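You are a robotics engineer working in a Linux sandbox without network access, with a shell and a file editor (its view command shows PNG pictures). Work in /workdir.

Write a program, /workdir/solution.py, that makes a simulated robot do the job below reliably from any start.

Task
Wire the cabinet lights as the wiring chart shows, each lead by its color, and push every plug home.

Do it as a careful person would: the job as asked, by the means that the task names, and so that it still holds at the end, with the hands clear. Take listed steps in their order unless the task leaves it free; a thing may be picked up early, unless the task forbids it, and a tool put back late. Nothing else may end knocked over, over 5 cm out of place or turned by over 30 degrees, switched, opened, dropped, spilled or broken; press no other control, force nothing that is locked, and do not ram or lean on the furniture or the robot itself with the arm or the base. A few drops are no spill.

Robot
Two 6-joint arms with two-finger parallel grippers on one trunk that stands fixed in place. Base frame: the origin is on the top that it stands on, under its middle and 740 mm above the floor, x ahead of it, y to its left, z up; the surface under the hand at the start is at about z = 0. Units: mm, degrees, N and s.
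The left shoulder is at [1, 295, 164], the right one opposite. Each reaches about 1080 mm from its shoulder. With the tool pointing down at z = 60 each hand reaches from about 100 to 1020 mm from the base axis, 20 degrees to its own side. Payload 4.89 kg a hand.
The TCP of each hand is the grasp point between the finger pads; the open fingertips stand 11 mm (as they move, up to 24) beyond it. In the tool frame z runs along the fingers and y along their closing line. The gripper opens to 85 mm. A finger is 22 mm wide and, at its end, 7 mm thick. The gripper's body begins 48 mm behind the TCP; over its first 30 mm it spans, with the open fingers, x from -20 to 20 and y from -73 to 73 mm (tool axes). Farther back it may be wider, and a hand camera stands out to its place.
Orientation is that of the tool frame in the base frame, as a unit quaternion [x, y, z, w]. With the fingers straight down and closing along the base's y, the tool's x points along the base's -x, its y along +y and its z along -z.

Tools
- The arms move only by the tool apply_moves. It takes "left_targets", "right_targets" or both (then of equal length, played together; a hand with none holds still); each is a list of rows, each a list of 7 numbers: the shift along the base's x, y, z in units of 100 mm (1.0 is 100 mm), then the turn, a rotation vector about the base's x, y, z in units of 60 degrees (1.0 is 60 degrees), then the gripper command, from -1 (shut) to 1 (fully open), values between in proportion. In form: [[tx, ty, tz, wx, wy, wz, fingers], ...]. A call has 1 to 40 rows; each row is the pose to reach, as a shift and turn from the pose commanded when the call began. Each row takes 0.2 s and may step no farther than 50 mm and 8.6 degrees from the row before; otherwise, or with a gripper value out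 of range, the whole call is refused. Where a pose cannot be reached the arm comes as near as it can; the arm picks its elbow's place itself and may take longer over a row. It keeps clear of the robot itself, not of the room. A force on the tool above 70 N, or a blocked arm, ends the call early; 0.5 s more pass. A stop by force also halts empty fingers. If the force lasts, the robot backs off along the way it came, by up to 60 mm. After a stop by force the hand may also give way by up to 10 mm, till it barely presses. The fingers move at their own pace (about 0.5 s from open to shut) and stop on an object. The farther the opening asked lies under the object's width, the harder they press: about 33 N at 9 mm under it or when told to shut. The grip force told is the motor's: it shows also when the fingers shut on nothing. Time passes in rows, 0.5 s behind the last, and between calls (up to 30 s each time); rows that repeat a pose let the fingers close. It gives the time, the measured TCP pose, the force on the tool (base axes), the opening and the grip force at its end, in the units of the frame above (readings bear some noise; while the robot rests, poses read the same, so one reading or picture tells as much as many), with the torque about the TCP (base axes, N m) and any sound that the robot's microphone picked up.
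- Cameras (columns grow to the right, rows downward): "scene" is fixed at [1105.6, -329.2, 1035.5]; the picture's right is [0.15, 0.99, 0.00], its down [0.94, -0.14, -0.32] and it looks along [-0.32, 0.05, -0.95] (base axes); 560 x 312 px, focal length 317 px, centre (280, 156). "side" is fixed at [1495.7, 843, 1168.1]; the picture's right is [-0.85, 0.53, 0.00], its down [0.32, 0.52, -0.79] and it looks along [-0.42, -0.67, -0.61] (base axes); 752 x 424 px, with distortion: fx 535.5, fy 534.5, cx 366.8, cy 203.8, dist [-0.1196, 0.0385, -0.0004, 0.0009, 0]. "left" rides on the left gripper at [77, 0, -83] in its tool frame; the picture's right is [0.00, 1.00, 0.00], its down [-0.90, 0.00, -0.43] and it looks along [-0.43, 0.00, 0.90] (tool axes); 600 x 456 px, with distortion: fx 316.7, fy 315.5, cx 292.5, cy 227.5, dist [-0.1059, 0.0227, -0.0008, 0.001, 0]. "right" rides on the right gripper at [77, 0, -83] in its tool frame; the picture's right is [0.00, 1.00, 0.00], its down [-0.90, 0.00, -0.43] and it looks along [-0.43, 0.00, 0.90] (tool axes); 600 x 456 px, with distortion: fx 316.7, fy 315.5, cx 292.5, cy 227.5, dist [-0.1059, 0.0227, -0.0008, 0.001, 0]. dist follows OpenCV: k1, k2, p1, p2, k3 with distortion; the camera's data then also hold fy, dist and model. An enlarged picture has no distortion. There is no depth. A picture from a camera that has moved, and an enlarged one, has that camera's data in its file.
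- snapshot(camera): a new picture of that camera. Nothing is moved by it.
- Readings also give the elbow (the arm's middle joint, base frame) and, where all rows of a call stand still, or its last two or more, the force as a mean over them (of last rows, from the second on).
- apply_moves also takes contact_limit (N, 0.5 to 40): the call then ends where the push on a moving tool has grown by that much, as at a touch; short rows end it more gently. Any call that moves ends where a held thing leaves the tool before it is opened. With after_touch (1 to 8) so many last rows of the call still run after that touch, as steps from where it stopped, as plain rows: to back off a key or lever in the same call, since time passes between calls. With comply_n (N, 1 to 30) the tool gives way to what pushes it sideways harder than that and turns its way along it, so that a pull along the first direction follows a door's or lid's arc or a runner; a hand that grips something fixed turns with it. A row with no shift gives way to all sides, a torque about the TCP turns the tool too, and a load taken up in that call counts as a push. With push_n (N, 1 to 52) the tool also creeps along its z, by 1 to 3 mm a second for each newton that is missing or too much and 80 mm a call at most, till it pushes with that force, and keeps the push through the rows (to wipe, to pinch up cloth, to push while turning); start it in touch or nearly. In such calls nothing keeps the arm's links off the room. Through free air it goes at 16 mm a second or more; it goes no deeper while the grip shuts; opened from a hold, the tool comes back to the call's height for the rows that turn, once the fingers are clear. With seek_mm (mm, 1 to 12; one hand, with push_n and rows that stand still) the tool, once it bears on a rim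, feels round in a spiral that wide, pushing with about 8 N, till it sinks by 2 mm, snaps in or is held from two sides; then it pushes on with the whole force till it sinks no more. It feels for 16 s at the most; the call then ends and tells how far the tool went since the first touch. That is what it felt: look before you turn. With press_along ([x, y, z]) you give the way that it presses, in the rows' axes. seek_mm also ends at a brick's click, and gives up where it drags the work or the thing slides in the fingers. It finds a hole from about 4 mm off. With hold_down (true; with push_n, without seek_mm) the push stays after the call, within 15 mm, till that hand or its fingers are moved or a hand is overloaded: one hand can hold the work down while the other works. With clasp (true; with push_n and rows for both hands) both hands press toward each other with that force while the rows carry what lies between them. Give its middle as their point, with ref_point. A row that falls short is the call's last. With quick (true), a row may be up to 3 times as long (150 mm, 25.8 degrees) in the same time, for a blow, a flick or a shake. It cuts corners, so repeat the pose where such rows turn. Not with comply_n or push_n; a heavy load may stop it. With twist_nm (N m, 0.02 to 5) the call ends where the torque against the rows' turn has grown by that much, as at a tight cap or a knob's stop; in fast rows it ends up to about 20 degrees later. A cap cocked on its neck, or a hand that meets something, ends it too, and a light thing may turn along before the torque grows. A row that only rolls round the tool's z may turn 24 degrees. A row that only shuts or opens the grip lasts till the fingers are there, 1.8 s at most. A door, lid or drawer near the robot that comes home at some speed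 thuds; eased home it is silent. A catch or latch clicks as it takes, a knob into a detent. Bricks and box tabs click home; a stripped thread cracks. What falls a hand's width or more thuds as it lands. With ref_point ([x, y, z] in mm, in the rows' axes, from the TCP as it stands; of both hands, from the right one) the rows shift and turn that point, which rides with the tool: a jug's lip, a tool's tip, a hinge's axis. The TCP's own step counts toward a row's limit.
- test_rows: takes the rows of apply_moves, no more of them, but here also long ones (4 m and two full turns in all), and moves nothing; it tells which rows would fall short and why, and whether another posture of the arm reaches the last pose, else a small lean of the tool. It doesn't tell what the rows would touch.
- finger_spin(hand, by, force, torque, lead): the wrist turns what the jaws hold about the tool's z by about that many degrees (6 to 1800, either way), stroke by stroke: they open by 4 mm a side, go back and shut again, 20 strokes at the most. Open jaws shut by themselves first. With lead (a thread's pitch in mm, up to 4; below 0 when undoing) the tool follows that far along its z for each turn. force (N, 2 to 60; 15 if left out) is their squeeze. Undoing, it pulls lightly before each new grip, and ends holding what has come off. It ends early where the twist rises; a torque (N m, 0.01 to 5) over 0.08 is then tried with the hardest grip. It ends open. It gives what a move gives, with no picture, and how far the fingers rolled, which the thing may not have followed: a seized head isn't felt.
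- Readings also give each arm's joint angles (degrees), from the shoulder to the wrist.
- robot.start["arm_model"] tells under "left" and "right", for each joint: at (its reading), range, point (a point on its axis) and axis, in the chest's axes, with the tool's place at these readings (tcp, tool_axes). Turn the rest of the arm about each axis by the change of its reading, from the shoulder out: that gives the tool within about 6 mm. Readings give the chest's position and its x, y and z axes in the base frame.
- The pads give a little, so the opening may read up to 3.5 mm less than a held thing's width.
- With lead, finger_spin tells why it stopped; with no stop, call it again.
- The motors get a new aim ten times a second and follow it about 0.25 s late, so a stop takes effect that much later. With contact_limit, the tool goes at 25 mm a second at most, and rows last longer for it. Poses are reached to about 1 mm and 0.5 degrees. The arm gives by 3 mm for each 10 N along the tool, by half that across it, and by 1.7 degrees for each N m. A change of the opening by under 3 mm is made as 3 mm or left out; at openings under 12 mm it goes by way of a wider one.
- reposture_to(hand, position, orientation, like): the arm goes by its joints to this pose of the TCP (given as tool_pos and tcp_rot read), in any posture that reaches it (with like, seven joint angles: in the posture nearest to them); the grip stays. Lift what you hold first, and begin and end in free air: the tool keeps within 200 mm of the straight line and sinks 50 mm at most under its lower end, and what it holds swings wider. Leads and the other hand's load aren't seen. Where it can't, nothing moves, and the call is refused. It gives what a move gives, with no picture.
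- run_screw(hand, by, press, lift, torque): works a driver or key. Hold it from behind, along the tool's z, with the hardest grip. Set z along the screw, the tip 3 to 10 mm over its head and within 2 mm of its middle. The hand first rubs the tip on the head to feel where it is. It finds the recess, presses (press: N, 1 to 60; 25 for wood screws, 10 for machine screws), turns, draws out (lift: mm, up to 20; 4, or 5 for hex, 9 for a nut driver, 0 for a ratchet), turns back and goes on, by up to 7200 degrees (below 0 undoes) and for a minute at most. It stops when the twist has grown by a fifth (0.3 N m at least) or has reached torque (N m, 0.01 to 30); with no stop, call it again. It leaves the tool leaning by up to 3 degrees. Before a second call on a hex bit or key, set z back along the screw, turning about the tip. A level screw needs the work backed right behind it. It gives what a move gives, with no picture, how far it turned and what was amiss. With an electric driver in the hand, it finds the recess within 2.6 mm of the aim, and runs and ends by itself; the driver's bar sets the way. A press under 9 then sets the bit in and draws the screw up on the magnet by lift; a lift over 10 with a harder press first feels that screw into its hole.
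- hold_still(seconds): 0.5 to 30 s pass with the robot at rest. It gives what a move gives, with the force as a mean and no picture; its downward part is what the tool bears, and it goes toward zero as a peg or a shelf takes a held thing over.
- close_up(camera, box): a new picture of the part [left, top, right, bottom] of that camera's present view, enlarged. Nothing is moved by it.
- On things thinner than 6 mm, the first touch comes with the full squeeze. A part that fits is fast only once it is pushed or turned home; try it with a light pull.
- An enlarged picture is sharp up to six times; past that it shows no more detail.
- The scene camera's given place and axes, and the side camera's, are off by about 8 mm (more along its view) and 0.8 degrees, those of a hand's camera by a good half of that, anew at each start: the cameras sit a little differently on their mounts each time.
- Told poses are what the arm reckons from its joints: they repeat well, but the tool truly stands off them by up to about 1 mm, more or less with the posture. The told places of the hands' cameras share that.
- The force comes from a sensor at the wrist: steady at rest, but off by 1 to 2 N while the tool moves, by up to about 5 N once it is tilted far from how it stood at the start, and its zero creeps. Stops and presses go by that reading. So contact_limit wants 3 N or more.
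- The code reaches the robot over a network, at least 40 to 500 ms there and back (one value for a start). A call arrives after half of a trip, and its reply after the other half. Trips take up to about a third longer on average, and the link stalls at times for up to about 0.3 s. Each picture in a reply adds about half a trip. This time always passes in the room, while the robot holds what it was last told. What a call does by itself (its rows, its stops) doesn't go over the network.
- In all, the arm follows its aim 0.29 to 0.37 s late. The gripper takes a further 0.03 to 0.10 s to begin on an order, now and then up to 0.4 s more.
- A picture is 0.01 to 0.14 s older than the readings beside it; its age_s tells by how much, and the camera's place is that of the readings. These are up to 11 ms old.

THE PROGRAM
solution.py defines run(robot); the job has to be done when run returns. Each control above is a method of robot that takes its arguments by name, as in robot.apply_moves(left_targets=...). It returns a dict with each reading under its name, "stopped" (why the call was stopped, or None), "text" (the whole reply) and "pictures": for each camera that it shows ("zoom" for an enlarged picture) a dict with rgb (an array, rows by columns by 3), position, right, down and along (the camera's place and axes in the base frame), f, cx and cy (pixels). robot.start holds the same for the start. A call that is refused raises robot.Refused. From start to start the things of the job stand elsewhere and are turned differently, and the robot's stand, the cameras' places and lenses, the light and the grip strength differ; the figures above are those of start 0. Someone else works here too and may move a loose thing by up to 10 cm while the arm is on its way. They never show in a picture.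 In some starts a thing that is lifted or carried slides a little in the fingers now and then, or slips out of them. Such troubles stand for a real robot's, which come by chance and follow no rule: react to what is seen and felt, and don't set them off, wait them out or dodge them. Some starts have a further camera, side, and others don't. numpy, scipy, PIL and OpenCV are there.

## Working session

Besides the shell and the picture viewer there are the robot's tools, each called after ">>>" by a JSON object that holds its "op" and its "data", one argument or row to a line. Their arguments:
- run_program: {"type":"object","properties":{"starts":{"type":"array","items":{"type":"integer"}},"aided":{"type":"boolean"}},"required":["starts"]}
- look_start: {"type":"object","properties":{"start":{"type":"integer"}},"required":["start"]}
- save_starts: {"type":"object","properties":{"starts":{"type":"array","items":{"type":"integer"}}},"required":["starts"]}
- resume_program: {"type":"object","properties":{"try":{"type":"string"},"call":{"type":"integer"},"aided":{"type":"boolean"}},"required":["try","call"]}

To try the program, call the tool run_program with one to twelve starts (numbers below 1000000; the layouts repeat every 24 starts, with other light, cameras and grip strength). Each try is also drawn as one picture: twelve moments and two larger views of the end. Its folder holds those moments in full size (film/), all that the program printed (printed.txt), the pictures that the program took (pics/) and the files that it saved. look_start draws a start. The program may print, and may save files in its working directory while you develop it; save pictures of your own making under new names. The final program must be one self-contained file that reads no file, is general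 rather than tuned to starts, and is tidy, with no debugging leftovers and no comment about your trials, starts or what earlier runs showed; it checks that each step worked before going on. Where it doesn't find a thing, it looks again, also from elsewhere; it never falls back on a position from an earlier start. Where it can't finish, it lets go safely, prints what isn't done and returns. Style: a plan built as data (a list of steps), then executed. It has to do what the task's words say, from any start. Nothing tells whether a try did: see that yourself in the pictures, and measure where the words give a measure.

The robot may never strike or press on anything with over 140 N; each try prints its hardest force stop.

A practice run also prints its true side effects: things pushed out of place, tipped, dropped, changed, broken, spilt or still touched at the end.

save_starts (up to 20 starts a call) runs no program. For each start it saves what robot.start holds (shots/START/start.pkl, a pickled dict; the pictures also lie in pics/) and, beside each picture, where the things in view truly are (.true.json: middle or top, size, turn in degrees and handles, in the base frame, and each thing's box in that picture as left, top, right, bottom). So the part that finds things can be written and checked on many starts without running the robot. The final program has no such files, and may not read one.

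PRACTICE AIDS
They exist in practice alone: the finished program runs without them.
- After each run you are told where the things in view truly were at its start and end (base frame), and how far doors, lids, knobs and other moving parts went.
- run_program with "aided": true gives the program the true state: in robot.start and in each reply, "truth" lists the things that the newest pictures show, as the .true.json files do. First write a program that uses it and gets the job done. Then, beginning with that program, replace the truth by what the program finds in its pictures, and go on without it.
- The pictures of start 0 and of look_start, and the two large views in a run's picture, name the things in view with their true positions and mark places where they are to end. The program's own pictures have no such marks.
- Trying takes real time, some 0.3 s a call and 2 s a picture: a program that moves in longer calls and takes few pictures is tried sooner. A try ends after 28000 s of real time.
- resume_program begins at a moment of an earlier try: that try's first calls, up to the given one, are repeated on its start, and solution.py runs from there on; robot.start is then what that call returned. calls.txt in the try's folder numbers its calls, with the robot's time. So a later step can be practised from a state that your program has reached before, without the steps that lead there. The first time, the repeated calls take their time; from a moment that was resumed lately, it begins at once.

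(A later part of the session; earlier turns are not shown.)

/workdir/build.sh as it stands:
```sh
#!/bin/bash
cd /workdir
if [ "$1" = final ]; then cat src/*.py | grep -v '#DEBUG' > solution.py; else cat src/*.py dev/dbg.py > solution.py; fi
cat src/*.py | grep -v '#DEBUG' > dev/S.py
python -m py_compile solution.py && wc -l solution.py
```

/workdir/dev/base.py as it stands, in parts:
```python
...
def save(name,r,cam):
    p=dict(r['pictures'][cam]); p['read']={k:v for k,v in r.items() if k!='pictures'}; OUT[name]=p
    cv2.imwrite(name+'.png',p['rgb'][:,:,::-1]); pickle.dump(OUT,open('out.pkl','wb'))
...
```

>>> {"op": "run_program", "data": {
  "starts": [1007,5231,18394,47713,90218,133337,271828,314159,500021,618033,777781,987654]
}}

```text
start 1007: the program ran to its end; ended at 296 s after 123 calls; force stops 0; side effects: none; picture: runs/032_start1007/film.png
truly, at the start (base frame, mm): red light lead middle [947.0, -653.0, 3.0]; red plug middle [833.0, -691.0, 7.0], turned 85.0 degrees; red plug middle [842.0, -595.0, 7.0], turned 85.0 degrees; yellow light lead middle [935.0, -359.0, 4.0]; yellow plug middle [852.0, -446.0, 7.0], turned 113.0 degrees; yellow plug middle [815.0, -358.0, 7.0], turned 113.0 degrees; blue light lead middle [969.0, -262.0, 4.0]; blue plug middle [857.0, -277.0, 7.0], turned 71.0 degrees; blue plug middle [869.0, -188.0, 7.0], turned 72.0 degrees; green light lead middle [964.0, -61.0, 3.0]; green plug middle [848.0, -30.0, 7.0], turned 51.0 degrees; green plug middle [908.0, 45.0, 7.0], turned 51.0 degrees; wiring chart middle [567.0, -496.0, 133.0], turned 90.0 degrees; contents label middle [760.0, 195.0, 75.0], turned 90.0 degrees; label feeder middle [734.0, 195.0, 38.0], turned 90.0 degrees; shelf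 pin tub middle [855.0, 135.0, 17.0], turned 90.0 degrees
truly, at the end (base frame, mm): red light lead middle [913.0, -579.0, 18.0]; red plug middle [805.0, -630.0, 36.0], turned 90.0 degrees; red plug middle [804.0, -532.0, 36.0], turned 90.0 degrees; yellow light lead middle [892.0, -363.0, 17.0]; yellow plug middle [804.0, -494.0, 36.0], turned 90.0 degrees; yellow plug middle [804.0, -235.0, 36.0], turned 90.0 degrees; blue light lead middle [911.0, -393.0, 18.0]; blue plug middle [804.0, -456.0, 36.0], turned 90.0 degrees; blue plug middle [804.0, -330.0, 36.0], turned 90.0 degrees; green light lead middle [888.0, -280.0, 23.0]; green plug middle [804.0, -418.0, 36.0], turned 90.0 degrees; green plug middle [804.0, -140.0, 36.0], turned 90.0 degrees; wiring chart middle [567.0, -496.0, 133.0], turned 90.0 degrees
Plan: yellow lead into RANGE; yellow lead into 1; red lead into IN; red lead into SUPPLY; blue lead into 2; blue lead into SINK; green lead into 3; green lead into PANTRY
All plugs are home.

start 5231: the program ran to its end; ended at 321 s after 121 calls; force stops 0; side effects: none; picture: runs/032_start5231/film.png
truly, at the start (base frame, mm): red light lead middle [947.0, -653.0, 3.0]; red plug middle [833.0, -691.0, 7.0], turned 85.0 degrees; red plug middle [842.0, -595.0, 7.0], turned 85.0 degrees; yellow light lead middle [935.0, -359.0, 4.0]; yellow plug middle [852.0, -446.0, 7.0], turned 113.0 degrees; yellow plug middle [815.0, -358.0, 7.0], turned 113.0 degrees; blue light lead middle [969.0, -262.0, 4.0]; blue plug middle [857.0, -277.0, 7.0], turned 71.0 degrees; blue plug middle [869.0, -188.0, 7.0], turned 72.0 degrees; green light lead middle [964.0, -61.0, 3.0]; green plug middle [848.0, -30.0, 7.0], turned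 51.0 degrees; green plug middle [908.0, 45.0, 7.0], turned 51.0 degrees; contents label middle [760.0, 195.0, 75.0], turned 90.0 degrees; label feeder middle [734.0, 195.0, 38.0], turned 90.0 degrees; wiring chart middle [567.0, -496.0, 133.0], turned 90.0 degrees; shelf pin tub middle [855.0, 135.0, 17.0], turned 90.0 degrees
truly, at the end (base frame, mm): red light lead middle [913.0, -579.0, 17.0]; red plug middle [805.0, -630.0, 36.0], turned 90.0 degrees; red plug middle [805.0, -532.0, 36.0], turned 90.0 degrees; yellow light lead middle [892.0, -364.0, 17.0]; yellow plug middle [804.0, -494.0, 36.0], turned 90.0 degrees; yellow plug middle [804.0, -235.0, 36.0], turned 90.0 degrees; blue light lead middle [911.0, -393.0, 17.0]; blue plug middle [804.0, -456.0, 36.0], turned 90.0 degrees; blue plug middle [804.0, -330.0, 36.0], turned 90.0 degrees; green light lead middle [888.0, -280.0, 22.0]; green plug middle [805.0, -418.0, 35.0], turned 90.0 degrees; green plug middle [804.0, -140.0, 36.0], turned 90.0 degrees; wiring chart middle [567.0, -496.0, 133.0], turned 90.0 degrees
Plan: yellow lead into RANGE; yellow lead into 1; red lead into IN; red lead into SUPPLY; blue lead into 2; blue lead into SINK; green lead into 3; green lead into PANTRY
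All plugs are home.

start 18394: the program ran to its end; ended at 308 s after 121 calls; force stops 0; side effects: none; picture: runs/032_start18394/film.png
truly, at the start (base frame, mm): red light lead middle [877.0, -510.0, 3.0]; red plug middle [780.0, -581.0, 7.0], turned 103.0 degrees; red plug middle [759.0, -488.0, 7.0], turned 102.0 degrees; yellow light lead middle [839.0, -411.0, 3.0]; yellow plug middle [722.0, -440.0, 7.0], turned 81.0 degrees; yellow plug middle [739.0, -346.0, 7.0], turned 80.0 degrees; blue light lead middle [904.0, -253.0, 3.0]; blue plug middle [785.0, -238.0, 7.0], turned 59.0 degrees; blue plug middle [834.0, -155.0, 7.0], turned 59.0 degrees; green light lead middle [832.0, -1.0, 3.0]; green plug middle [729.0, -63.0, 7.0], turned 97.0 degrees; green plug middle [717.0, 33.0, 7.0], turned 97.0 degrees; wiring chart middle [465.0, -355.0, 133.0], turned 92.0 degrees; contents label middle [660.0, 245.0, 75.0], turned 90.0 degrees; label feeder middle [634.0, 245.0, 38.0], turned 90.0 degrees; shelf pin tub middle [755.0, 185.0, 17.0], turned 90.0 degrees
truly, at the end (base frame, mm): red light lead middle [813.0, -529.0, 18.0]; red plug middle [704.0, -580.0, 36.0], turned 90.0 degrees; red plug middle [704.0, -482.0, 36.0], turned 90.0 degrees; yellow light lead middle [793.0, -315.0, 21.0]; yellow plug middle [704.0, -444.0, 36.0], turned 90.0 degrees; yellow plug middle [704.0, -185.0, 36.0], turned 90.0 degrees; blue light lead middle [811.0, -340.0, 18.0]; blue plug middle [704.0, -406.0, 36.0], turned 90.0 degrees; blue plug middle [704.0, -280.0, 36.0], turned 90.0 degrees; green light lead middle [789.0, -230.0, 25.0]; green plug middle [704.0, -368.0, 36.0], turned 90.0 degrees; green plug middle [704.0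, -90.0, 36.0], turned 90.0 degrees; contents label middle [660.0, 245.0, 75.0], turned 90.0 degrees; label feeder middle [634.0, 245.0, 38.0], turned 90.0 degrees
Plan: yellow lead into 1; red lead into IN; red lead into SUPPLY; blue lead into 2; blue lead into SINK; yellow lead into RANGE; green lead into 3; green lead into PANTRY
All plugs are home.

start 47713: the program ran to its end; ended at 331 s after 136 calls; force stops 0; side effects: none; picture: runs/032_start47713/film.png
truly, at the start (base frame, mm): red light lead middle [943.0, -618.0, 3.0]; red plug middle [825.0, -639.0, 7.0], turned 76.0 degrees; red plug middle [848.0, -546.0, 7.0], turned 76.0 degrees; yellow light lead middle [937.0, -473.0, 3.0]; yellow plug middle [818.0, -490.0, 7.0], turned 75.0 degrees; yellow plug middle [843.0, -397.0, 7.0], turned 75.0 degrees; blue light lead middle [996.0, -179.0, 3.0]; blue plug middle [896.0, -245.0, 7.0], turned 100.0 degrees; blue plug middle [880.0, -148.0, 8.0], turned 99.0 degrees; green light lead middle [896.0, -105.0, 3.0]; green plug middle [812.0, -191.0, 7.0], turned 111.0 degrees; green plug middle [777.0, -101.0, 7.0], turned 111.0 degrees; wiring chart middle [482.0, -428.0, 133.0], turned 92.0 degrees; contents label middle [710.0, 195.0, 75.0], turned 90.0 degrees; label feeder middle [684.0, 195.0, 38.0], turned 90.0 degrees; shelf pin tub middle [805.0, 135.0, 17.0], turned 90.0 degrees
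truly, at the end (base frame, mm): red light lead middle [863.0, -579.0, 18.0]; red plug middle [755.0, -630.0, 36.0], turned 90.0 degrees; red plug middle [754.0, -532.0, 36.0], turned 90.0 degrees; yellow light lead middle [842.0, -364.0, 18.0]; yellow plug middle [754.0, -494.0, 36.0], turned 90.0 degrees; yellow plug middle [754.0, -235.0, 36.0], turned 90.0 degrees; blue light lead middle [861.0, -394.0, 18.0]; blue plug middle [754.0, -456.0, 36.0], turned 90.0 degrees; blue plug middle [755.0, -330.0, 36.0], turned 90.0 degrees; green light lead middle [838.0, -280.0, 23.0]; green plug middle [754.0, -418.0, 36.0], turned 90.0 degrees; green plug middle [754.0, -140.0, 36.0], turned 90.0 degrees
Plan: yellow lead into RANGE; yellow lead into 1; red lead into IN; red lead into SUPPLY; blue lead into 2; blue lead into SINK; green lead into 3; green lead into PANTRY
blue lead into SINK: the plug didn't go home
All plugs are home.

start 90218: the program ran to its end; ended at 296 s after 123 calls; force stops 0; side effects: none; picture: runs/032_start90218/film.png
truly, at the start (base frame, mm): red light lead middle [914.0, -603.0, 3.0]; red plug middle [818.0, -674.0, 7.0], turned 103.0 degrees; red plug middle [796.0, -581.0, 7.0], turned 103.0 degrees; yellow light lead middle [867.0, -364.0, 3.0]; yellow plug middle [803.0, -465.0, 7.0], turned 124.0 degrees; yellow plug middle [749.0, -386.0, 7.0], turned 124.0 degrees; blue light lead middle [935.0, -311.0, 4.0]; blue plug middle [815.0, -309.0, 7.0], turned 66.0 degrees; blue plug middle [855.0, -222.0, 7.0], turned 66.0 degrees; green light lead middle [897.0, -77.0, 3.0]; green plug middle [809.0, -157.0, 7.0], turned 108.0 degrees; green plug middle [778.0, -66.0, 7.0], turned 108.0 degrees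; wiring chart middle [450.0, -528.0, 133.0], turned 83.0 degrees; contents label middle [660.0, 145.0, 75.0], turned 90.0 degrees; label feeder middle [634.0, 145.0, 38.0], turned 90.0 degrees
truly, at the end (base frame, mm): red light lead middle [813.0, -629.0, 18.0]; red plug middle [705.0, -680.0, 36.0], turned 90.0 degrees; red plug middle [705.0, -582.0, 36.0], turned 90.0 degrees; yellow light lead middle [792.0, -414.0, 16.0]; yellow plug middle [704.0, -544.0, 36.0], turned 90.0 degrees; yellow plug middle [705.0, -285.0, 35.0], turned 90.0 degrees; blue light lead middle [811.0, -443.0, 17.0]; blue plug middle [705.0, -506.0, 36.0], turned 90.0 degrees; blue plug middle [704.0, -380.0, 36.0], turned 90.0 degrees; green light lead middle [788.0, -330.0, 23.0]; green plug middle [704.0, -468.0, 36.0], turned 90.0 degrees; green plug middle [704.0, -190.0, 36.0], turned 90.0 degrees; carton leaflet middle [476.0, 495.0, 133.0], turned 90.0 degrees; contents label middle [660.0, 145.0, 75.0], turned 90.0 degrees
Plan: red lead into IN; red lead into SUPPLY; yellow lead into RANGE; yellow lead into 1; blue lead into 2; blue lead into SINK; green lead into 3; green lead into PANTRY
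All plugs are home.

start 133337: the program ran to its end; ended at 311 s after 131 calls; force stops 0; side effects: none; picture: runs/032_start133337/film.png
truly, at the start (base frame, mm): red light lead middle [973.0, -428.0, 3.0]; red plug middle [879.0, -498.0, 7.0], turned 98.0 degrees; red plug middle [853.0, -405.0, 7.0], turned 103.0 degrees; yellow light lead middle [972.0, -424.0, 6.0]; yellow plug middle [835.0, -448.0, 7.0], turned 82.0 degrees; yellow plug middle [898.0, -353.0, 11.0], turned 84.0 degrees; blue light lead middle [900.0, -297.0, 3.0]; blue plug middle [782.0, -277.0, 7.0], turned 57.0 degrees; blue plug middle [835.0, -197.0, 7.0], turned 57.0 degrees; green light lead middle [857.0, 35.0, 3.0]; green plug middle [752.0, -24.0, 7.0], turned 96.0 degrees; green plug middle [743.0, 72.0, 7.0], turned 96.0 degrees; wiring chart middle [490.0, -461.0, 133.0], turned 76.0 degrees
truly, at the end (base frame, mm): red light lead middle [849.0, -543.0, 18.0]; red plug middle [755.0, -630.0, 35.0], turned 90.0 degrees; red plug middle [755.0, -532.0, 35.0], turned 90.0 degrees; yellow light lead middle [839.0, -377.0, 25.0]; yellow plug middle [754.0, -494.0, 36.0], turned 90.0 degrees; yellow plug middle [754.0, -235.0, 36.0], turned 90.0 degrees; blue light lead middle [861.0, -391.0, 17.0]; blue plug middle [754.0, -456.0, 36.0], turned 91.0 degrees; blue plug middle [754.0, -330.0, 36.0], turned 90.0 degrees; green light lead middle [839.0, -280.0, 25.0]; green plug middle [754.0, -418.0, 36.0], turned 90.0 degrees; green plug middle [754.0, -140.0, 36.0], turned 90.0 degrees
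Plan: red lead into SUPPLY; red lead into IN; yellow lead into 1; blue lead into 2; blue lead into SINK; yellow lead into RANGE; green lead into 3; green lead into PANTRY
All plugs are home.

start 271828: the program ran to its end; ended at 286 s after 124 calls; force stops 0; side effects: none; picture: runs/032_start271828/film.png
truly, at the start (base frame, mm): red light lead middle [925.0, -532.0, 3.0]; red plug middle [819.0, -589.0, 7.0], turned 95.0 degrees; red plug middle [812.0, -493.0, 7.0], turned 95.0 degrees; yellow light lead middle [930.0, -348.0, 4.0]; yellow plug middle [830.0, -414.0, 7.0], turned 97.0 degrees; yellow plug middle [814.0, -318.0, 7.0], turned 101.0 degrees; blue light lead middle [1039.0, -299.0, -2.0]; blue plug middle [919.0, -322.0, 7.0], turned 79.0 degrees; blue plug middle [945.0, -226.0, 7.0], turned 74.0 degrees; green light lead middle [885.0, -22.0, 3.0]; green plug middle [802.0, -109.0, 7.0], turned 112.0 degrees; green plug middle [765.0, -20.0, 7.0], turned 113.0 degrees; contents label middle [710.0, 195.0, 75.0], turned 90.0 degrees; label feeder middle [684.0, 195.0, 38.0], turned 90.0 degrees; wiring chart middle [515.0, -407.0, 133.0], turned 89.0 degrees; shelf pin tub middle [805.0, 135.0, 17.0], turned 90.0 degrees
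truly, at the end (base frame, mm): red light lead middle [863.0, -582.0, 18.0]; red plug middle [755.0, -630.0, 36.0], turned 90.0 degrees; red plug middle [754.0, -532.0, 36.0], turned 90.0 degrees; yellow light lead middle [843.0, -364.0, 19.0]; yellow plug middle [755.0, -494.0, 36.0], turned 90.0 degrees; yellow plug middle [754.0, -235.0, 36.0], turned 90.0 degrees; blue light lead middle [861.0, -395.0, 16.0]; blue plug middle [754.0, -456.0, 36.0], turned 90.0 degrees; blue plug middle [754.0, -330.0, 36.0], turned 90.0 degrees; green light lead middle [838.0, -280.0, 23.0]; green plug middle [754.0, -418.0, 36.0], turned 90.0 degrees; green plug middle [754.0, -140.0, 36.0], turned 90.0 degrees; wiring chart middle [515.0, -407.0, 133.0], turned 89.0 degrees
Plan: red lead into SUPPLY; red lead into IN; yellow lead into RANGE; yellow lead into 1; blue lead into 2; blue lead into SINK; green lead into 3; green lead into PANTRY
All plugs are home.

start 314159: the program ran to its end; ended at 283 s after 121 calls; force stops 0; side effects: none; picture: runs/032_start314159/film.png
truly, at the start (base frame, mm): red light lead middle [947.0, -653.0, 3.0]; red plug middle [833.0, -691.0, 7.0], turned 85.0 degrees; red plug middle [842.0, -595.0, 7.0], turned 85.0 degrees; yellow light lead middle [935.0, -359.0, 4.0]; yellow plug middle [852.0, -446.0, 7.0], turned 113.0 degrees; yellow plug middle [815.0, -358.0, 7.0], turned 113.0 degrees; blue light lead middle [969.0, -262.0, 4.0]; blue plug middle [857.0, -277.0, 7.0], turned 71.0 degrees; blue plug middle [869.0, -188.0, 7.0], turned 72.0 degrees; green light lead middle [964.0, -61.0, 3.0]; green plug middle [848.0, -30.0, 7.0], turned 51.0 degrees; green plug middle [908.0, 45.0, 7.0], turned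 51.0 degrees; wiring chart middle [567.0, -496.0, 133.0], turned 90.0 degrees; contents label middle [760.0, 195.0, 75.0], turned 90.0 degrees; label feeder middle [734.0, 195.0, 38.0], turned 90.0 degrees; shelf pin tub middle [855.0, 135.0, 17.0], turned 90.0 degrees
truly, at the end (base frame, mm): red light lead middle [913.0, -579.0, 18.0]; red plug middle [805.0, -630.0, 36.0], turned 90.0 degrees; red plug middle [804.0, -532.0, 36.0], turned 90.0 degrees; yellow light lead middle [892.0, -364.0, 18.0]; yellow plug middle [804.0, -494.0, 36.0], turned 90.0 degrees; yellow plug middle [804.0, -235.0, 36.0], turned 90.0 degrees; blue light lead middle [911.0, -394.0, 17.0]; blue plug middle [804.0, -456.0, 36.0], turned 90.0 degrees; blue plug middle [804.0, -330.0, 36.0], turned 90.0 degrees; green light lead middle [888.0, -280.0, 23.0]; green plug middle [804.0, -418.0, 36.0], turned 90.0 degrees; green plug middle [804.0, -140.0, 36.0], turned 90.0 degrees; wiring chart middle [567.0, -496.0, 133.0], turned 90.0 degrees
Plan: yellow lead into RANGE; yellow lead into 1; red lead into IN; red lead into SUPPLY; blue lead into 2; blue lead into SINK; green lead into 3; green lead into PANTRY
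All plugs are home.

start 500021: the program ran to its end; ended at 282 s after 123 calls; force stops 0; side effects: none; picture: runs/032_start500021/film.png
truly, at the start (base frame, mm): red light lead middle [885.0, -694.0, 3.0]; red plug middle [765.0, -695.0, 7.0], turned 67.0 degrees; red plug middle [803.0, -607.0, 7.0], turned 67.0 degrees; yellow light lead middle [915.0, -411.0, 3.0]; yellow plug middle [838.0, -478.0, 7.0], turned 122.0 degrees; yellow plug middle [786.0, -396.0, 7.0], turned 122.0 degrees; blue light lead middle [968.0, -323.0, 3.0]; blue plug middle [856.0, -366.0, 7.0], turned 88.0 degrees; blue plug middle [860.0, -270.0, 7.0], turned 88.0 degrees; green light lead middle [919.0, -67.0, 3.0]; green plug middle [837.0, -154.0, 7.0], turned 113.0 degrees; green plug middle [799.0, -66.0, 7.0], turned 113.0 degrees; wiring chart middle [508.0, -496.0, 133.0], turned 90.0 degrees; contents label middle [710.0, 145.0, 75.0], turned 90.0 degrees; label feeder middle [684.0, 145.0, 38.0], turned 90.0 degrees; shelf pin tub middle [805.0, 85.0, 17.0], turned 90.0 degrees
truly, at the end (base frame, mm): red light lead middle [863.0, -628.0, 18.0]; red plug middle [755.0, -680.0, 36.0], turned 90.0 degrees; red plug middle [754.0, -582.0, 36.0], turned 90.0 degrees; yellow light lead middle [840.0, -423.0, 18.0]; yellow plug middle [755.0, -544.0, 36.0], turned 90.0 degrees; yellow plug middle [754.0, -285.0, 36.0], turned 90.0 degrees; blue light lead middle [861.0, -443.0, 17.0]; blue plug middle [754.0, -506.0, 36.0], turned 90.0 degrees; blue plug middle [754.0, -380.0, 36.0], turned 90.0 degrees; green light lead middle [838.0, -330.0, 22.0]; green plug middle [754.0, -468.0, 36.0], turned 90.0 degrees; green plug middle [755.0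, -190.0, 35.0], turned 90.0 degrees; carton leaflet middle [526.0, 495.0, 133.0], turned 90.0 degrees
Plan: red lead into IN; red lead into SUPPLY; yellow lead into RANGE; yellow lead into 1; blue lead into 2; blue lead into SINK; green lead into 3; green lead into PANTRY
All plugs are home.

start 618033: the program ran to its end; ended at 293 s after 122 calls; force stops 0; side effects: none; picture: runs/032_start618033/film.png
truly, at the start (base frame, mm): red light lead middle [1017.0, -550.0, 3.0]; red plug middle [909.0, -605.0, 7.0], turned 93.0 degrees; red plug middle [904.0, -509.0, 7.0], turned 93.0 degrees; yellow light lead middle [932.0, -440.0, 3.0]; yellow plug middle [816.0, -467.0, 7.0], turned 80.0 degrees; yellow plug middle [833.0, -373.0, 7.0], turned 80.0 degrees; blue light lead middle [1019.0, -221.0, 3.0]; blue plug middle [915.0, -280.0, 7.0], turned 96.0 degrees; blue plug middle [904.0, -185.0, 7.0], turned 96.0 degrees; green light lead middle [851.0, 11.0, 3.0]; green plug middle [734.0, -16.0, 7.0], turned 79.0 degrees; green plug middle [751.0, 78.0, 7.0], turned 79.0 degrees; wiring chart middle [576.0, -384.0, 133.0], turned 89.0 degrees
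truly, at the end (base frame, mm): red light lead middle [913.0, -582.0, 19.0]; red plug middle [805.0, -630.0, 36.0], turned 90.0 degrees; red plug middle [805.0, -532.0, 36.0], turned 90.0 degrees; yellow light lead middle [892.0, -364.0, 17.0]; yellow plug middle [804.0, -494.0, 36.0], turned 90.0 degrees; yellow plug middle [804.0, -235.0, 36.0], turned 90.0 degrees; blue light lead middle [911.0, -394.0, 17.0]; blue plug middle [804.0, -456.0, 36.0], turned 90.0 degrees; blue plug middle [804.0, -330.0, 36.0], turned 90.0 degrees; green light lead middle [888.0, -280.0, 22.0]; green plug middle [804.0, -418.0, 36.0], turned 90.0 degrees; green plug middle [804.0, -140.0, 36.0], turned 90.0 degrees; wiring chart middle [576.0, -384.0, 133.0], turned 89.0 degrees
Plan: red lead into SUPPLY; red lead into IN; yellow lead into RANGE; yellow lead into 1; blue lead into 2; blue lead into SINK; green lead into 3; green lead into PANTRY
All plugs are home.

start 777781: the program ran to its end; ended at 295 s after 123 calls; force stops 0; side effects: none; picture: runs/032_start777781/film.png
truly, at the start (base frame, mm): red light lead middle [936.0, -522.0, 3.0]; red plug middle [821.0, -560.0, 7.0], turned 85.0 degrees; red plug middle [831.0, -464.0, 7.0], turned 85.0 degrees; yellow light lead middle [849.0, -433.0, 3.0]; yellow plug middle [750.0, -500.0, 7.0], turned 101.0 degrees; yellow plug middle [732.0, -406.0, 7.0], turned 101.0 degrees; blue light lead middle [876.0, -208.0, 3.0]; blue plug middle [787.0, -288.0, 7.0], turned 108.0 degrees; blue plug middle [757.0, -197.0, 7.0], turned 108.0 degrees; green light lead middle [857.0, -80.0, 3.0]; green plug middle [757.0, -145.0, 7.0], turned 99.0 degrees; green plug middle [741.0, -50.0, 7.0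], turned 99.0 degrees; carton leaflet middle [476.0, 495.0, 133.0], turned 90.0 degrees; wiring chart middle [479.0, -458.0, 133.0], turned 93.0 degrees; parts carton front top flap middle [686.0, 410.0, 2.0], turned to 0.0 degrees (shut 90.0, open 0.0); parts carton left top flap middle [690.0, 375.0, 9.0], turned to 0.0 degrees (shut 90.0, open 0.0)
truly, at the end (base frame, mm): red light lead middle [813.0, -632.0, 18.0]; red plug middle [705.0, -680.0, 36.0], turned 90.0 degrees; red plug middle [705.0, -582.0, 36.0], turned 90.0 degrees; yellow light lead middle [792.0, -415.0, 17.0]; yellow plug middle [704.0, -544.0, 36.0], turned 90.0 degrees; yellow plug middle [704.0, -285.0, 36.0], turned 90.0 degrees; blue light lead middle [811.0, -443.0, 17.0]; blue plug middle [704.0, -506.0, 36.0], turned 90.0 degrees; blue plug middle [704.0, -380.0, 36.0], turned 90.0 degrees; green light lead middle [788.0, -330.0, 23.0]; green plug middle [705.0, -468.0, 36.0], turned 90.0 degrees; green plug middle [704.0, -190.0, 36.0], turned 90.0 degrees; carton leaflet middle [476.0, 495.0, 133.0], turned 90.0 degrees; contents label middle [660.0, 145.0, 75.0], turned 90.0 degrees; wiring chart middle [479.0, -458.0, 133.0], turned 93.0 degrees
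truly, parts that move: parts carton front top flap turns from 90 (shut) to 0 (open) degrees: 0 at the start, 0 to 0 on the way, 0 at the end; parts carton left top flap turns from 90 (shut) to 0 (open) degrees: 0 at the start, 0 to 0 on the way, 0 at the end
Plan: red lead into SUPPLY; red lead into IN; yellow lead into 1; blue lead into 2; yellow lead into RANGE; blue lead into SINK; green lead into 3; green lead into PANTRY
All plugs are home.

start 987654: the program ran to its end; ended at 317 s after 123 calls; force stops 0; side effects: none; picture: runs/032_start987654/film.png
truly, at the start (base frame, mm): red light lead middle [883.0, -581.0, 3.0]; red plug middle [789.0, -655.0, 7.0], turned 105.0 degrees; red plug middle [764.0, -563.0, 7.0], turned 105.0 degrees; yellow light lead middle [907.0, -381.0, 3.0]; yellow plug middle [824.0, -468.0, 7.0], turned 113.0 degrees; yellow plug middle [787.0, -380.0, 7.0], turned 113.0 degrees; blue light lead middle [1013.0, -204.0, 1.0]; blue plug middle [912.0, -268.0, 7.0], turned 99.0 degrees; blue plug middle [897.0, -173.0, 7.0], turned 99.0 degrees; green light lead middle [870.0, 54.0, 3.0]; green plug middle [789.0, -24.0, 7.0], turned 117.0 degrees; green plug middle [745.0, 61.0, 7.0], turned 117.0 degrees; wiring chart middle [480.0, -440.0, 133.0], turned 82.0 degrees; contents label middle [710.0, 195.0, 75.0], turned 90.0 degrees; label feeder middle [684.0, 195.0, 38.0], turned 90.0 degrees; shelf pin tub middle [805.0, 135.0, 17.0], turned 90.0 degrees
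truly, at the end (base frame, mm): red light lead middle [863.0, -579.0, 18.0]; red plug middle [755.0, -630.0, 36.0], turned 90.0 degrees; red plug middle [754.0, -532.0, 36.0], turned 90.0 degrees; yellow light lead middle [842.0, -364.0, 17.0]; yellow plug middle [754.0, -494.0, 36.0], turned 90.0 degrees; yellow plug middle [754.0, -235.0, 36.0], turned 90.0 degrees; blue light lead middle [861.0, -393.0, 17.0]; blue plug middle [754.0, -456.0, 36.0], turned 90.0 degrees; blue plug middle [754.0, -330.0, 36.0], turned 90.0 degrees; green light lead middle [838.0, -282.0, 23.0]; green plug middle [754.0, -418.0, 36.0], turned 90.0 degrees; green plug middle [754.0, -140.0, 36.0], turned 90.0 degrees
Plan: yellow lead into RANGE; yellow lead into 1; red lead into IN; red lead into SUPPLY; blue lead into 2; blue lead into SINK; green lead into 3; green lead into PANTRY
All plugs are home.
```

```bash
cd /workdir && for s in 47713 133337; do echo == $s; ls runs/032_start$s/pics | grep png | tr '\n' ' '; echo; done; sed -n 76,112p runs/032_start47713/calls.txt | tr '\n' ';'; echo; sed -n 108,135p runs/032_start133337/calls.txt | tr '\n' ';'; echo; for d in runs/029_* runs/030_* runs/032_*; do echo -n "$(basename $d):$(wc -l < $d/calls.txt) "; done
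```

```text
== 47713
000_left.png 000_right.png 000_scene.png 000_side.png 005_right.png 007_right.png 010_right.png 013_right.png 015_right.png 018_right.png 021_right.png 024_right.png 027_right.png 034_zoom.png 043_right.png 050_zoom.png 058_right.png 066_zoom.png 074_right.png 081_zoom.png 089_right.png 096_zoom.png 104_right.png 111_zoom.png 122_right.png 128_zoom.png 136_right.png 143_zoom.png 150_right.png 153_right.png 158_zoom.png 166_right.png 168_right.png 
== 133337
000_left.png 000_right.png 000_scene.png 000_side.png 005_right.png 007_right.png 009_right.png 012_right.png 014_right.png 016_right.png 019_right.png 022_right.png 029_zoom.png 037_right.png 044_zoom.png 052_right.png 055_right.png 058_right.png 061_right.png 064_right.png 066_right.png 073_zoom.png 081_right.png 087_zoom.png 095_right.png 102_zoom.png 109_right.png 116_zoom.png 123_right.png 130_zoom.png 137_right.png 140_right.png 142_right.png 148_zoom.png 156_right.png 158_right.png 
76 184.2 s apply_moves;77 186.0 s apply_moves;78 187.5 s apply_moves;79 190.5 s apply_moves;80 190.7 s snapshot;81 196.8 s apply_moves;82 200.1 s apply_moves;83 201.4 s apply_moves;84 214.2 s apply_moves;85 214.5 s close_up;86 217.2 s apply_moves;87 218.5 s apply_moves;88 219.6 s apply_moves;89 222.2 s apply_moves;90 227.0 s apply_moves;91 228.5 s apply_moves;92 229.8 s apply_moves;93 231.6 s apply_moves;94 233.1 s apply_moves;95 233.4 s snapshot;96 239.1 s apply_moves;97 242.3 s apply_moves;98 243.6 s apply_moves;99 248.7 s apply_moves;100 249.0 s close_up;101 251.7 s apply_moves;102 253.0 s apply_moves;103 254.1 s apply_moves;104 255.4 s apply_moves;105 256.9 s apply_moves;106 259.2 s apply_moves;107 259.5 s snapshot;108 263.6 s apply_moves;109 266.9 s apply_moves;110 268.2 s apply_moves;111 282.3 s apply_moves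;112 282.6 s close_up;
108 263.2 s apply_moves;109 264.3 s apply_moves;110 265.6 s apply_moves;111 268.9 s apply_moves;112 269.0 s snapshot;113 272.6 s apply_moves;114 272.6 s snapshot;115 277.7 s apply_moves;116 277.8 s snapshot;117 283.8 s apply_moves;118 286.8 s apply_moves;119 287.9 s apply_moves;120 294.0 s apply_moves;121 294.1 s close_up;122 296.5 s apply_moves;123 297.6 s apply_moves;124 298.5 s apply_moves;125 299.6 s apply_moves;126 300.9 s apply_moves;127 303.6 s apply_moves;128 303.7 s snapshot;129 307.5 s apply_moves;130 307.6 s snapshot;131 311.2 s apply_moves;
029_start312:125 029_start313:123 029_start314:123 029_start315:121 029_start316:124 029_start317:123 029_start318:123 029_start319:141 029_start320:136 029_start321:122 029_start322:121 029_start323:133 030_start324:121 030_start325:125 030_start326:124 030_start327:135 030_start328:123 030_start329:124 030_start330:122 030_start331:123 030_start332:124 030_start333:125 030_start334:125 030_start335:123 032_start1007:123 032_start133337:131 032_start18394:121 032_start271828:124 032_start314159:121 032_start47713:136 032_start500021:123 032_start5231:121 032_start618033:122 032_start777781:123 032_start90218:123 032_start987654:123 
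```

```bash
cd /workdir && python -c "
from PIL import Image
fs=['032_start47713/pics/104_right','032_start47713/pics/111_zoom','032_start47713/pics/128_zoom','032_start47713/pics/168_right','032_start133337/pics/052_right','032_start133337/pics/055_right','032_start133337/pics/064_right','032_start133337/pics/066_right']
W=Image.new('RGB',(1600,608))
for i,f in enumerate(fs): W.paste(Image.open('runs/%s.png'%f).convert('RGB').resize((400,304)),((i%4)*400,(i//4)*304))
W.save('dev/v032.png')
"; ls runs/029_start320/pics | grep png | tr '\n' ' '
```

```text
000_left.png 000_right.png 000_scene.png 000_side.png 005_right.png 007_right.png 010_right.png 013_right.png 015_right.png 017_right.png 020_right.png 023_right.png 026_right.png 029_right.png 036_zoom.png 044_right.png 051_zoom.png 059_right.png 071_right.png 078_zoom.png 086_right.png 093_zoom.png 101_right.png 110_zoom.png 117_right.png 124_zoom.png 131_right.png 138_zoom.png 145_right.png 148_right.png 150_right.png 156_zoom.png 163_right.png 165_right.png 
```

View /workdir/dev/v032.png

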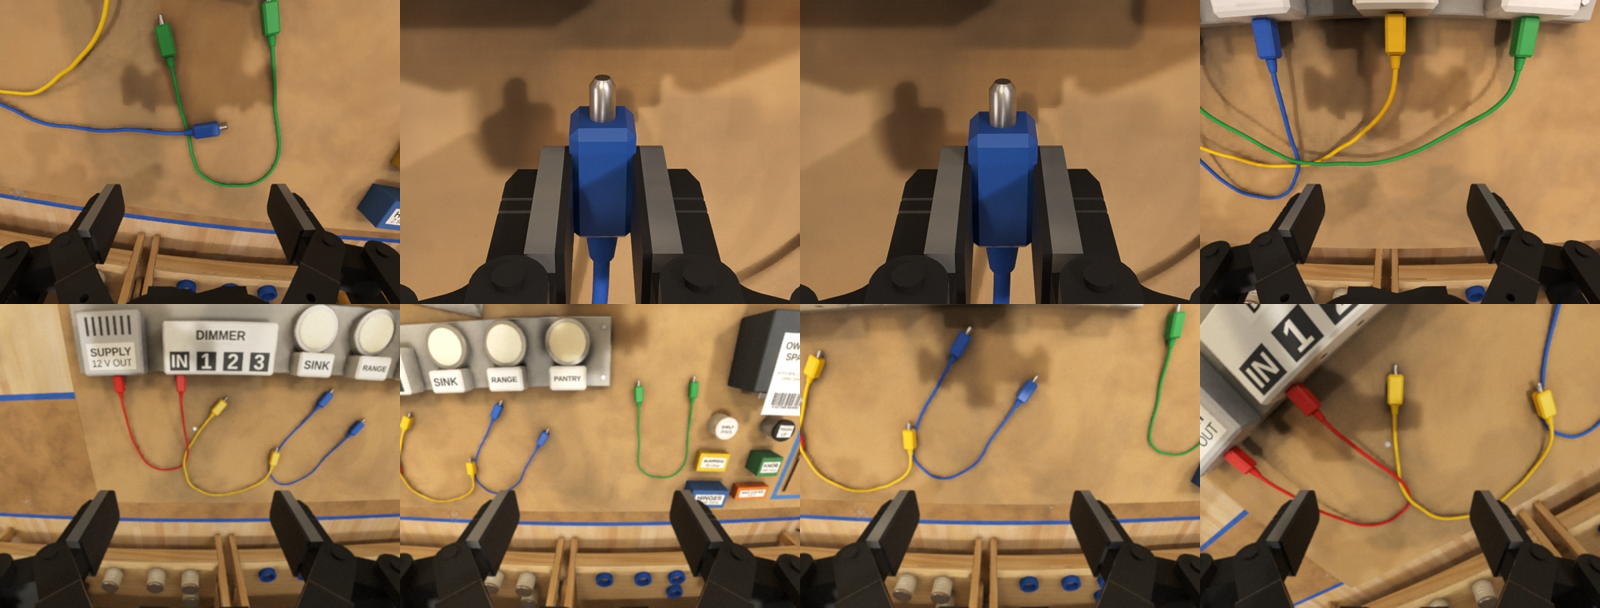

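```bash
cd /workdir && cat > solution.py <<'EOF'
def run(robot):
    print("\n".join(l for l in robot.start["text"].splitlines() if not l.startswith(("left", "chest"))))
    for item in robot.start.get("truth", []) or []:
        if "plug" in str(item)[:60]:
            print(str(item)[:170])
    robot.close_up(camera="right", box=[165, 130, 420, 340])
EOF
sed -n 88,100p runs/029_start323/calls.txt | tr '\n' ';'
```

```text
88 220.5 s apply_moves;89 221.8 s apply_moves;90 223.3 s apply_moves;91 225.4 s apply_moves;92 225.7 s snapshot;93 230.2 s apply_moves;94 230.5 s snapshot;95 233.2 s apply_moves;96 236.5 s apply_moves;97 238.6 s apply_moves;98 239.9 s apply_moves;99 241.6 s apply_moves;100 243.3 s apply_moves;
```

>>> {"op": "resume_program", "data": {
  "try": "032_start47713",
  "call": 88,
  "aided": true
}}

```text
start 47713: the program ran to its end; ended at 220 s after 1 calls; force stops 0; side effects: blue light lead b is still touched; picture: runs/033_start47713/film.png
truly, at the start (base frame, mm): red light lead middle [943.0, -618.0, 3.0]; red plug middle [825.0, -639.0, 7.0], turned 76.0 degrees; red plug middle [848.0, -546.0, 7.0], turned 76.0 degrees; yellow light lead middle [937.0, -473.0, 3.0]; yellow plug middle [818.0, -490.0, 7.0], turned 75.0 degrees; yellow plug middle [843.0, -397.0, 7.0], turned 75.0 degrees; blue light lead middle [996.0, -179.0, 3.0]; blue plug middle [896.0, -245.0, 7.0], turned 100.0 degrees; blue plug middle [880.0, -148.0, 8.0], turned 99.0 degrees; green light lead middle [896.0, -105.0, 3.0]; green plug middle [812.0, -191.0, 7.0], turned 111.0 degrees; green plug middle [777.0, -101.0, 7.0], turned 111.0 degrees; wiring chart middle [482.0, -428.0, 133.0], turned 92.0 degrees; contents label middle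 [710.0, 195.0, 75.0], turned 90.0 degrees; label feeder middle [684.0, 195.0, 38.0], turned 90.0 degrees; shelf pin tub middle [805.0, 135.0, 17.0], turned 90.0 degrees
truly, at the end (base frame, mm): red light lead middle [863.0, -579.0, 18.0]; red plug middle [755.0, -630.0, 36.0], turned 90.0 degrees; red plug middle [754.0, -532.0, 36.0], turned 90.0 degrees; yellow light lead middle [842.0, -364.0, 18.0]; yellow plug middle [754.0, -494.0, 36.0], turned 90.0 degrees; yellow plug middle [754.0, -235.0, 36.0], turned 90.0 degrees; blue light lead middle [866.0, -396.0, 20.0]; blue plug middle [754.0, -456.0, 36.0], turned 90.0 degrees; blue plug middle [764.0, -330.0, 35.0], turned 90.0 degrees; green light lead middle [897.0, -106.0, 3.0]; green plug middle [812.0, -191.0, 7.0], turned 109.0 degrees; green plug middle [777.0, -101.0, 7.0], turned 111.0 degrees; wiring chart middle [483.0, -428.0, 133.0], turned 92.0 degrees
time_s: 219.6
right_tool_pos: [763.2, -329.6, 58.3]
right_tcp_rot: [-0.001, 1.0, -0.002, 0.028]
right_contact_force: [43.4, 1.0, -3.1]
right_moment: [0.17, -1.17, -0.04]
right_opening: 14.0
right_gripper_force: 44.2
right_joint angles: [-3.6, 36.5, 0.0, 86.2, 125.9, 90.0, -3.7]
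right_elbow: [312.0, -428.9, 505.9]
right joints allow a turn about the tool's z of: [180.0, -170.0]
hardest press of base, trunk or arm so far: 35 N
{'name': 'red plug', 'centre': [755.0, -630.0, 36.0], 'size': [14.0, 14.0, 48.0], 'yaw': 90.0, 'tilt': 90, 'foot_top_z': [29.0, 43.0]}
{'name': 'red plug', 'centre': [754.0, -532.0, 36.0], 'size': [14.0, 14.0, 48.0], 'yaw': 90.0, 'tilt': 90, 'foot_top_z': [29.0, 43.0]}
{'name': 'yellow plug', 'centre': [754.0, -494.0, 36.0], 'size': [14.0, 14.0, 48.0], 'yaw': 90.0, 'tilt': 90, 'foot_top_z': [29.0, 43.0]}
{'name': 'yellow plug', 'centre': [754.0, -235.0, 36.0], 'size': [14.0, 14.0, 48.0], 'yaw': 90.0, 'tilt': 89, 'foot_top_z': [29.0, 44.0]}
{'name': 'blue plug', 'centre': [754.0, -456.0, 36.0], 'size': [14.0, 14.0, 48.0], 'yaw': 90.0, 'tilt': 90, 'foot_top_z': [29.0, 43.0]}
{'name': 'blue plug', 'centre': [764.0, -330.0, 35.0], 'size': [14.0, 14.0, 48.0], 'yaw': 90.0, 'tilt': 82, 'foot_top_z': [25.0, 45.0]}
{'name': 'green plug', 'centre': [812.0, -191.0, 7.0], 'size': [14.0, 14.0, 48.0], 'yaw': 109.0, 'tilt': 90, 'foot_top_z': [0.0, 14.0]}
{'name': 'green plug', 'centre': [777.0, -101.0, 7.0], 'size': [14.0, 14.0, 48.0], 'yaw': 111.0, 'tilt': 90, 'foot_top_z': [0.0, 14.0]}
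```

>>> {"op": "resume_program", "data": {
  "try": "029_start319",
  "call": 83,
  "aided": true
}}

```text
start 319: the program ran to its end; ended at 214 s after 1 calls; force stops 0; side effects: blue light lead b is still touched; picture: runs/034_start319/film.png
truly, at the start (base frame, mm): red light lead middle [832.0, -705.0, 3.0]; red plug middle [712.0, -700.0, 7.0], turned 64.0 degrees; red plug middle [754.0, -614.0, 7.0], turned 64.0 degrees; yellow light lead middle [829.0, -507.0, 3.0]; yellow plug middle [711.0, -489.0, 7.0], turned 58.0 degrees; yellow plug middle [761.0, -408.0, 7.0], turned 58.0 degrees; blue light lead middle [852.0, -299.0, 3.0]; blue plug middle [741.0, -345.0, 7.0], turned 89.0 degrees; blue plug middle [743.0, -249.0, 7.0], turned 89.0 degrees; green light lead middle [886.0, -145.0, 3.0]; green plug middle [768.0, -126.0, 7.0], turned 57.0 degrees; green plug middle [820.0, -45.0, 7.0], turned 57.0 degrees; wiring chart middle [458.0, -435.0, 133.0], turned 84.0 degrees; contents label middle [660.0, 145.0, 75.0], turned 90.0 degrees
truly, at the end (base frame, mm): red light lead middle [813.0, -629.0, 18.0]; red plug middle [705.0, -680.0, 36.0], turned 90.0 degrees; red plug middle [704.0, -582.0, 36.0], turned 90.0 degrees; yellow light lead middle [793.0, -414.0, 20.0]; yellow plug middle [705.0, -544.0, 36.0], turned 90.0 degrees; yellow plug middle [704.0, -285.0, 36.0], turned 90.0 degrees; blue light lead middle [813.0, -405.0, 9.0]; blue plug middle [704.0, -506.0, 36.0], turned 90.0 degrees; blue plug middle [741.0, -256.0, 7.0], turned 47.0 degrees; green light lead middle [886.0, -145.0, 3.0]; green plug middle [768.0, -126.0, 7.0], turned 57.0 degrees; green plug middle [820.0, -45.0, 7.0], turned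 57.0 degrees; wiring chart middle [458.0, -435.0, 133.0], turned 84.0 degrees; shelf pin tub middle [755.0, 85.0, 17.0], turned 90.0 degrees; bumper box middle [830.0, 85.0, 10.0], turned 88.0 degrees; hinge box middle [905.0, 85.0, 20.0], turned 88.0 degrees
time_s: 213.5
right_tool_pos: [742.1, -251.3, 31.0]
right_tcp_rot: [0.365, 0.921, -0.117, 0.064]
right_contact_force: [0.3, -0.3, 1.8]
right_mean force: [0.03, -0.27, 0.98]
right_moment: [0.09, -0.02, 0.0]
right_opening: 14.8
right_gripper_force: 26.7
right_joint angles: [8.2, 40.7, 0.0, 83.7, 124.1, 105.3, 51.4]
right_elbow: [332.9, -373.9, 486.0]
right joints allow a turn about the tool's z of: [120.0, -220.0]
{'name': 'red plug', 'centre': [705.0, -680.0, 36.0], 'size': [14.0, 14.0, 48.0], 'yaw': 90.0, 'tilt': 90, 'foot_top_z': [29.0, 43.0]}
{'name': 'red plug', 'centre': [704.0, -582.0, 36.0], 'size': [14.0, 14.0, 48.0], 'yaw': 90.0, 'tilt': 90, 'foot_top_z': [29.0, 43.0]}
{'name': 'yellow plug', 'centre': [705.0, -544.0, 36.0], 'size': [14.0, 14.0, 48.0], 'yaw': 90.0, 'tilt': 90, 'foot_top_z': [29.0, 43.0]}
{'name': 'yellow plug', 'centre': [704.0, -285.0, 36.0], 'size': [14.0, 14.0, 48.0], 'yaw': 90.0, 'tilt': 90, 'foot_top_z': [29.0, 43.0]}
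{'name': 'blue plug', 'centre': [704.0, -506.0, 36.0], 'size': [14.0, 14.0, 48.0], 'yaw': 90.0, 'tilt': 90, 'foot_top_z': [29.0, 43.0]}
{'name': 'blue plug', 'centre': [741.0, -256.0, 7.0], 'size': [14.0, 14.0, 48.0], 'yaw': 47.0, 'tilt': 90, 'foot_top_z': [0.0, 15.0]}
{'name': 'green plug', 'centre': [768.0, -126.0, 7.0], 'size': [14.0, 14.0, 48.0], 'yaw': 57.0, 'tilt': 90, 'foot_top_z': [0.0, 14.0]}
{'name': 'green plug', 'centre': [820.0, -45.0, 7.0], 'size': [14.0, 14.0, 48.0], 'yaw': 57.0, 'tilt': 90, 'foot_top_z': [0.0, 14.0]}
```

```bash
cd /workdir && ./build.sh final && cmp solution.py keep/v029_final.py && cmp solution.py runs/032_start987654/solution.py && echo "identical to the tested file" && grep -c "DEBUG\|truth" solution.py; grep -h -v "^Plan\|^All plugs" runs/029_*/printed.txt runs/030_*/printed.txt runs/032_*/printed.txt; grep -l "All plugs are home" runs/029_*/printed.txt runs/030_*/printed.txt runs/032_*/printed.txt | wc -l
```

```text
1277 solution.py
identical to the tested file
0
blue lead into SINK: the plug slipped out
blue lead into SINK: the plug has to be gripped anew, in a better place
green lead into 3: the fingers shut to 6.7 mm
green lead into 3: the plug has to be gripped anew, in a better place
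blue lead into SINK: the plug didn't go home
36
```

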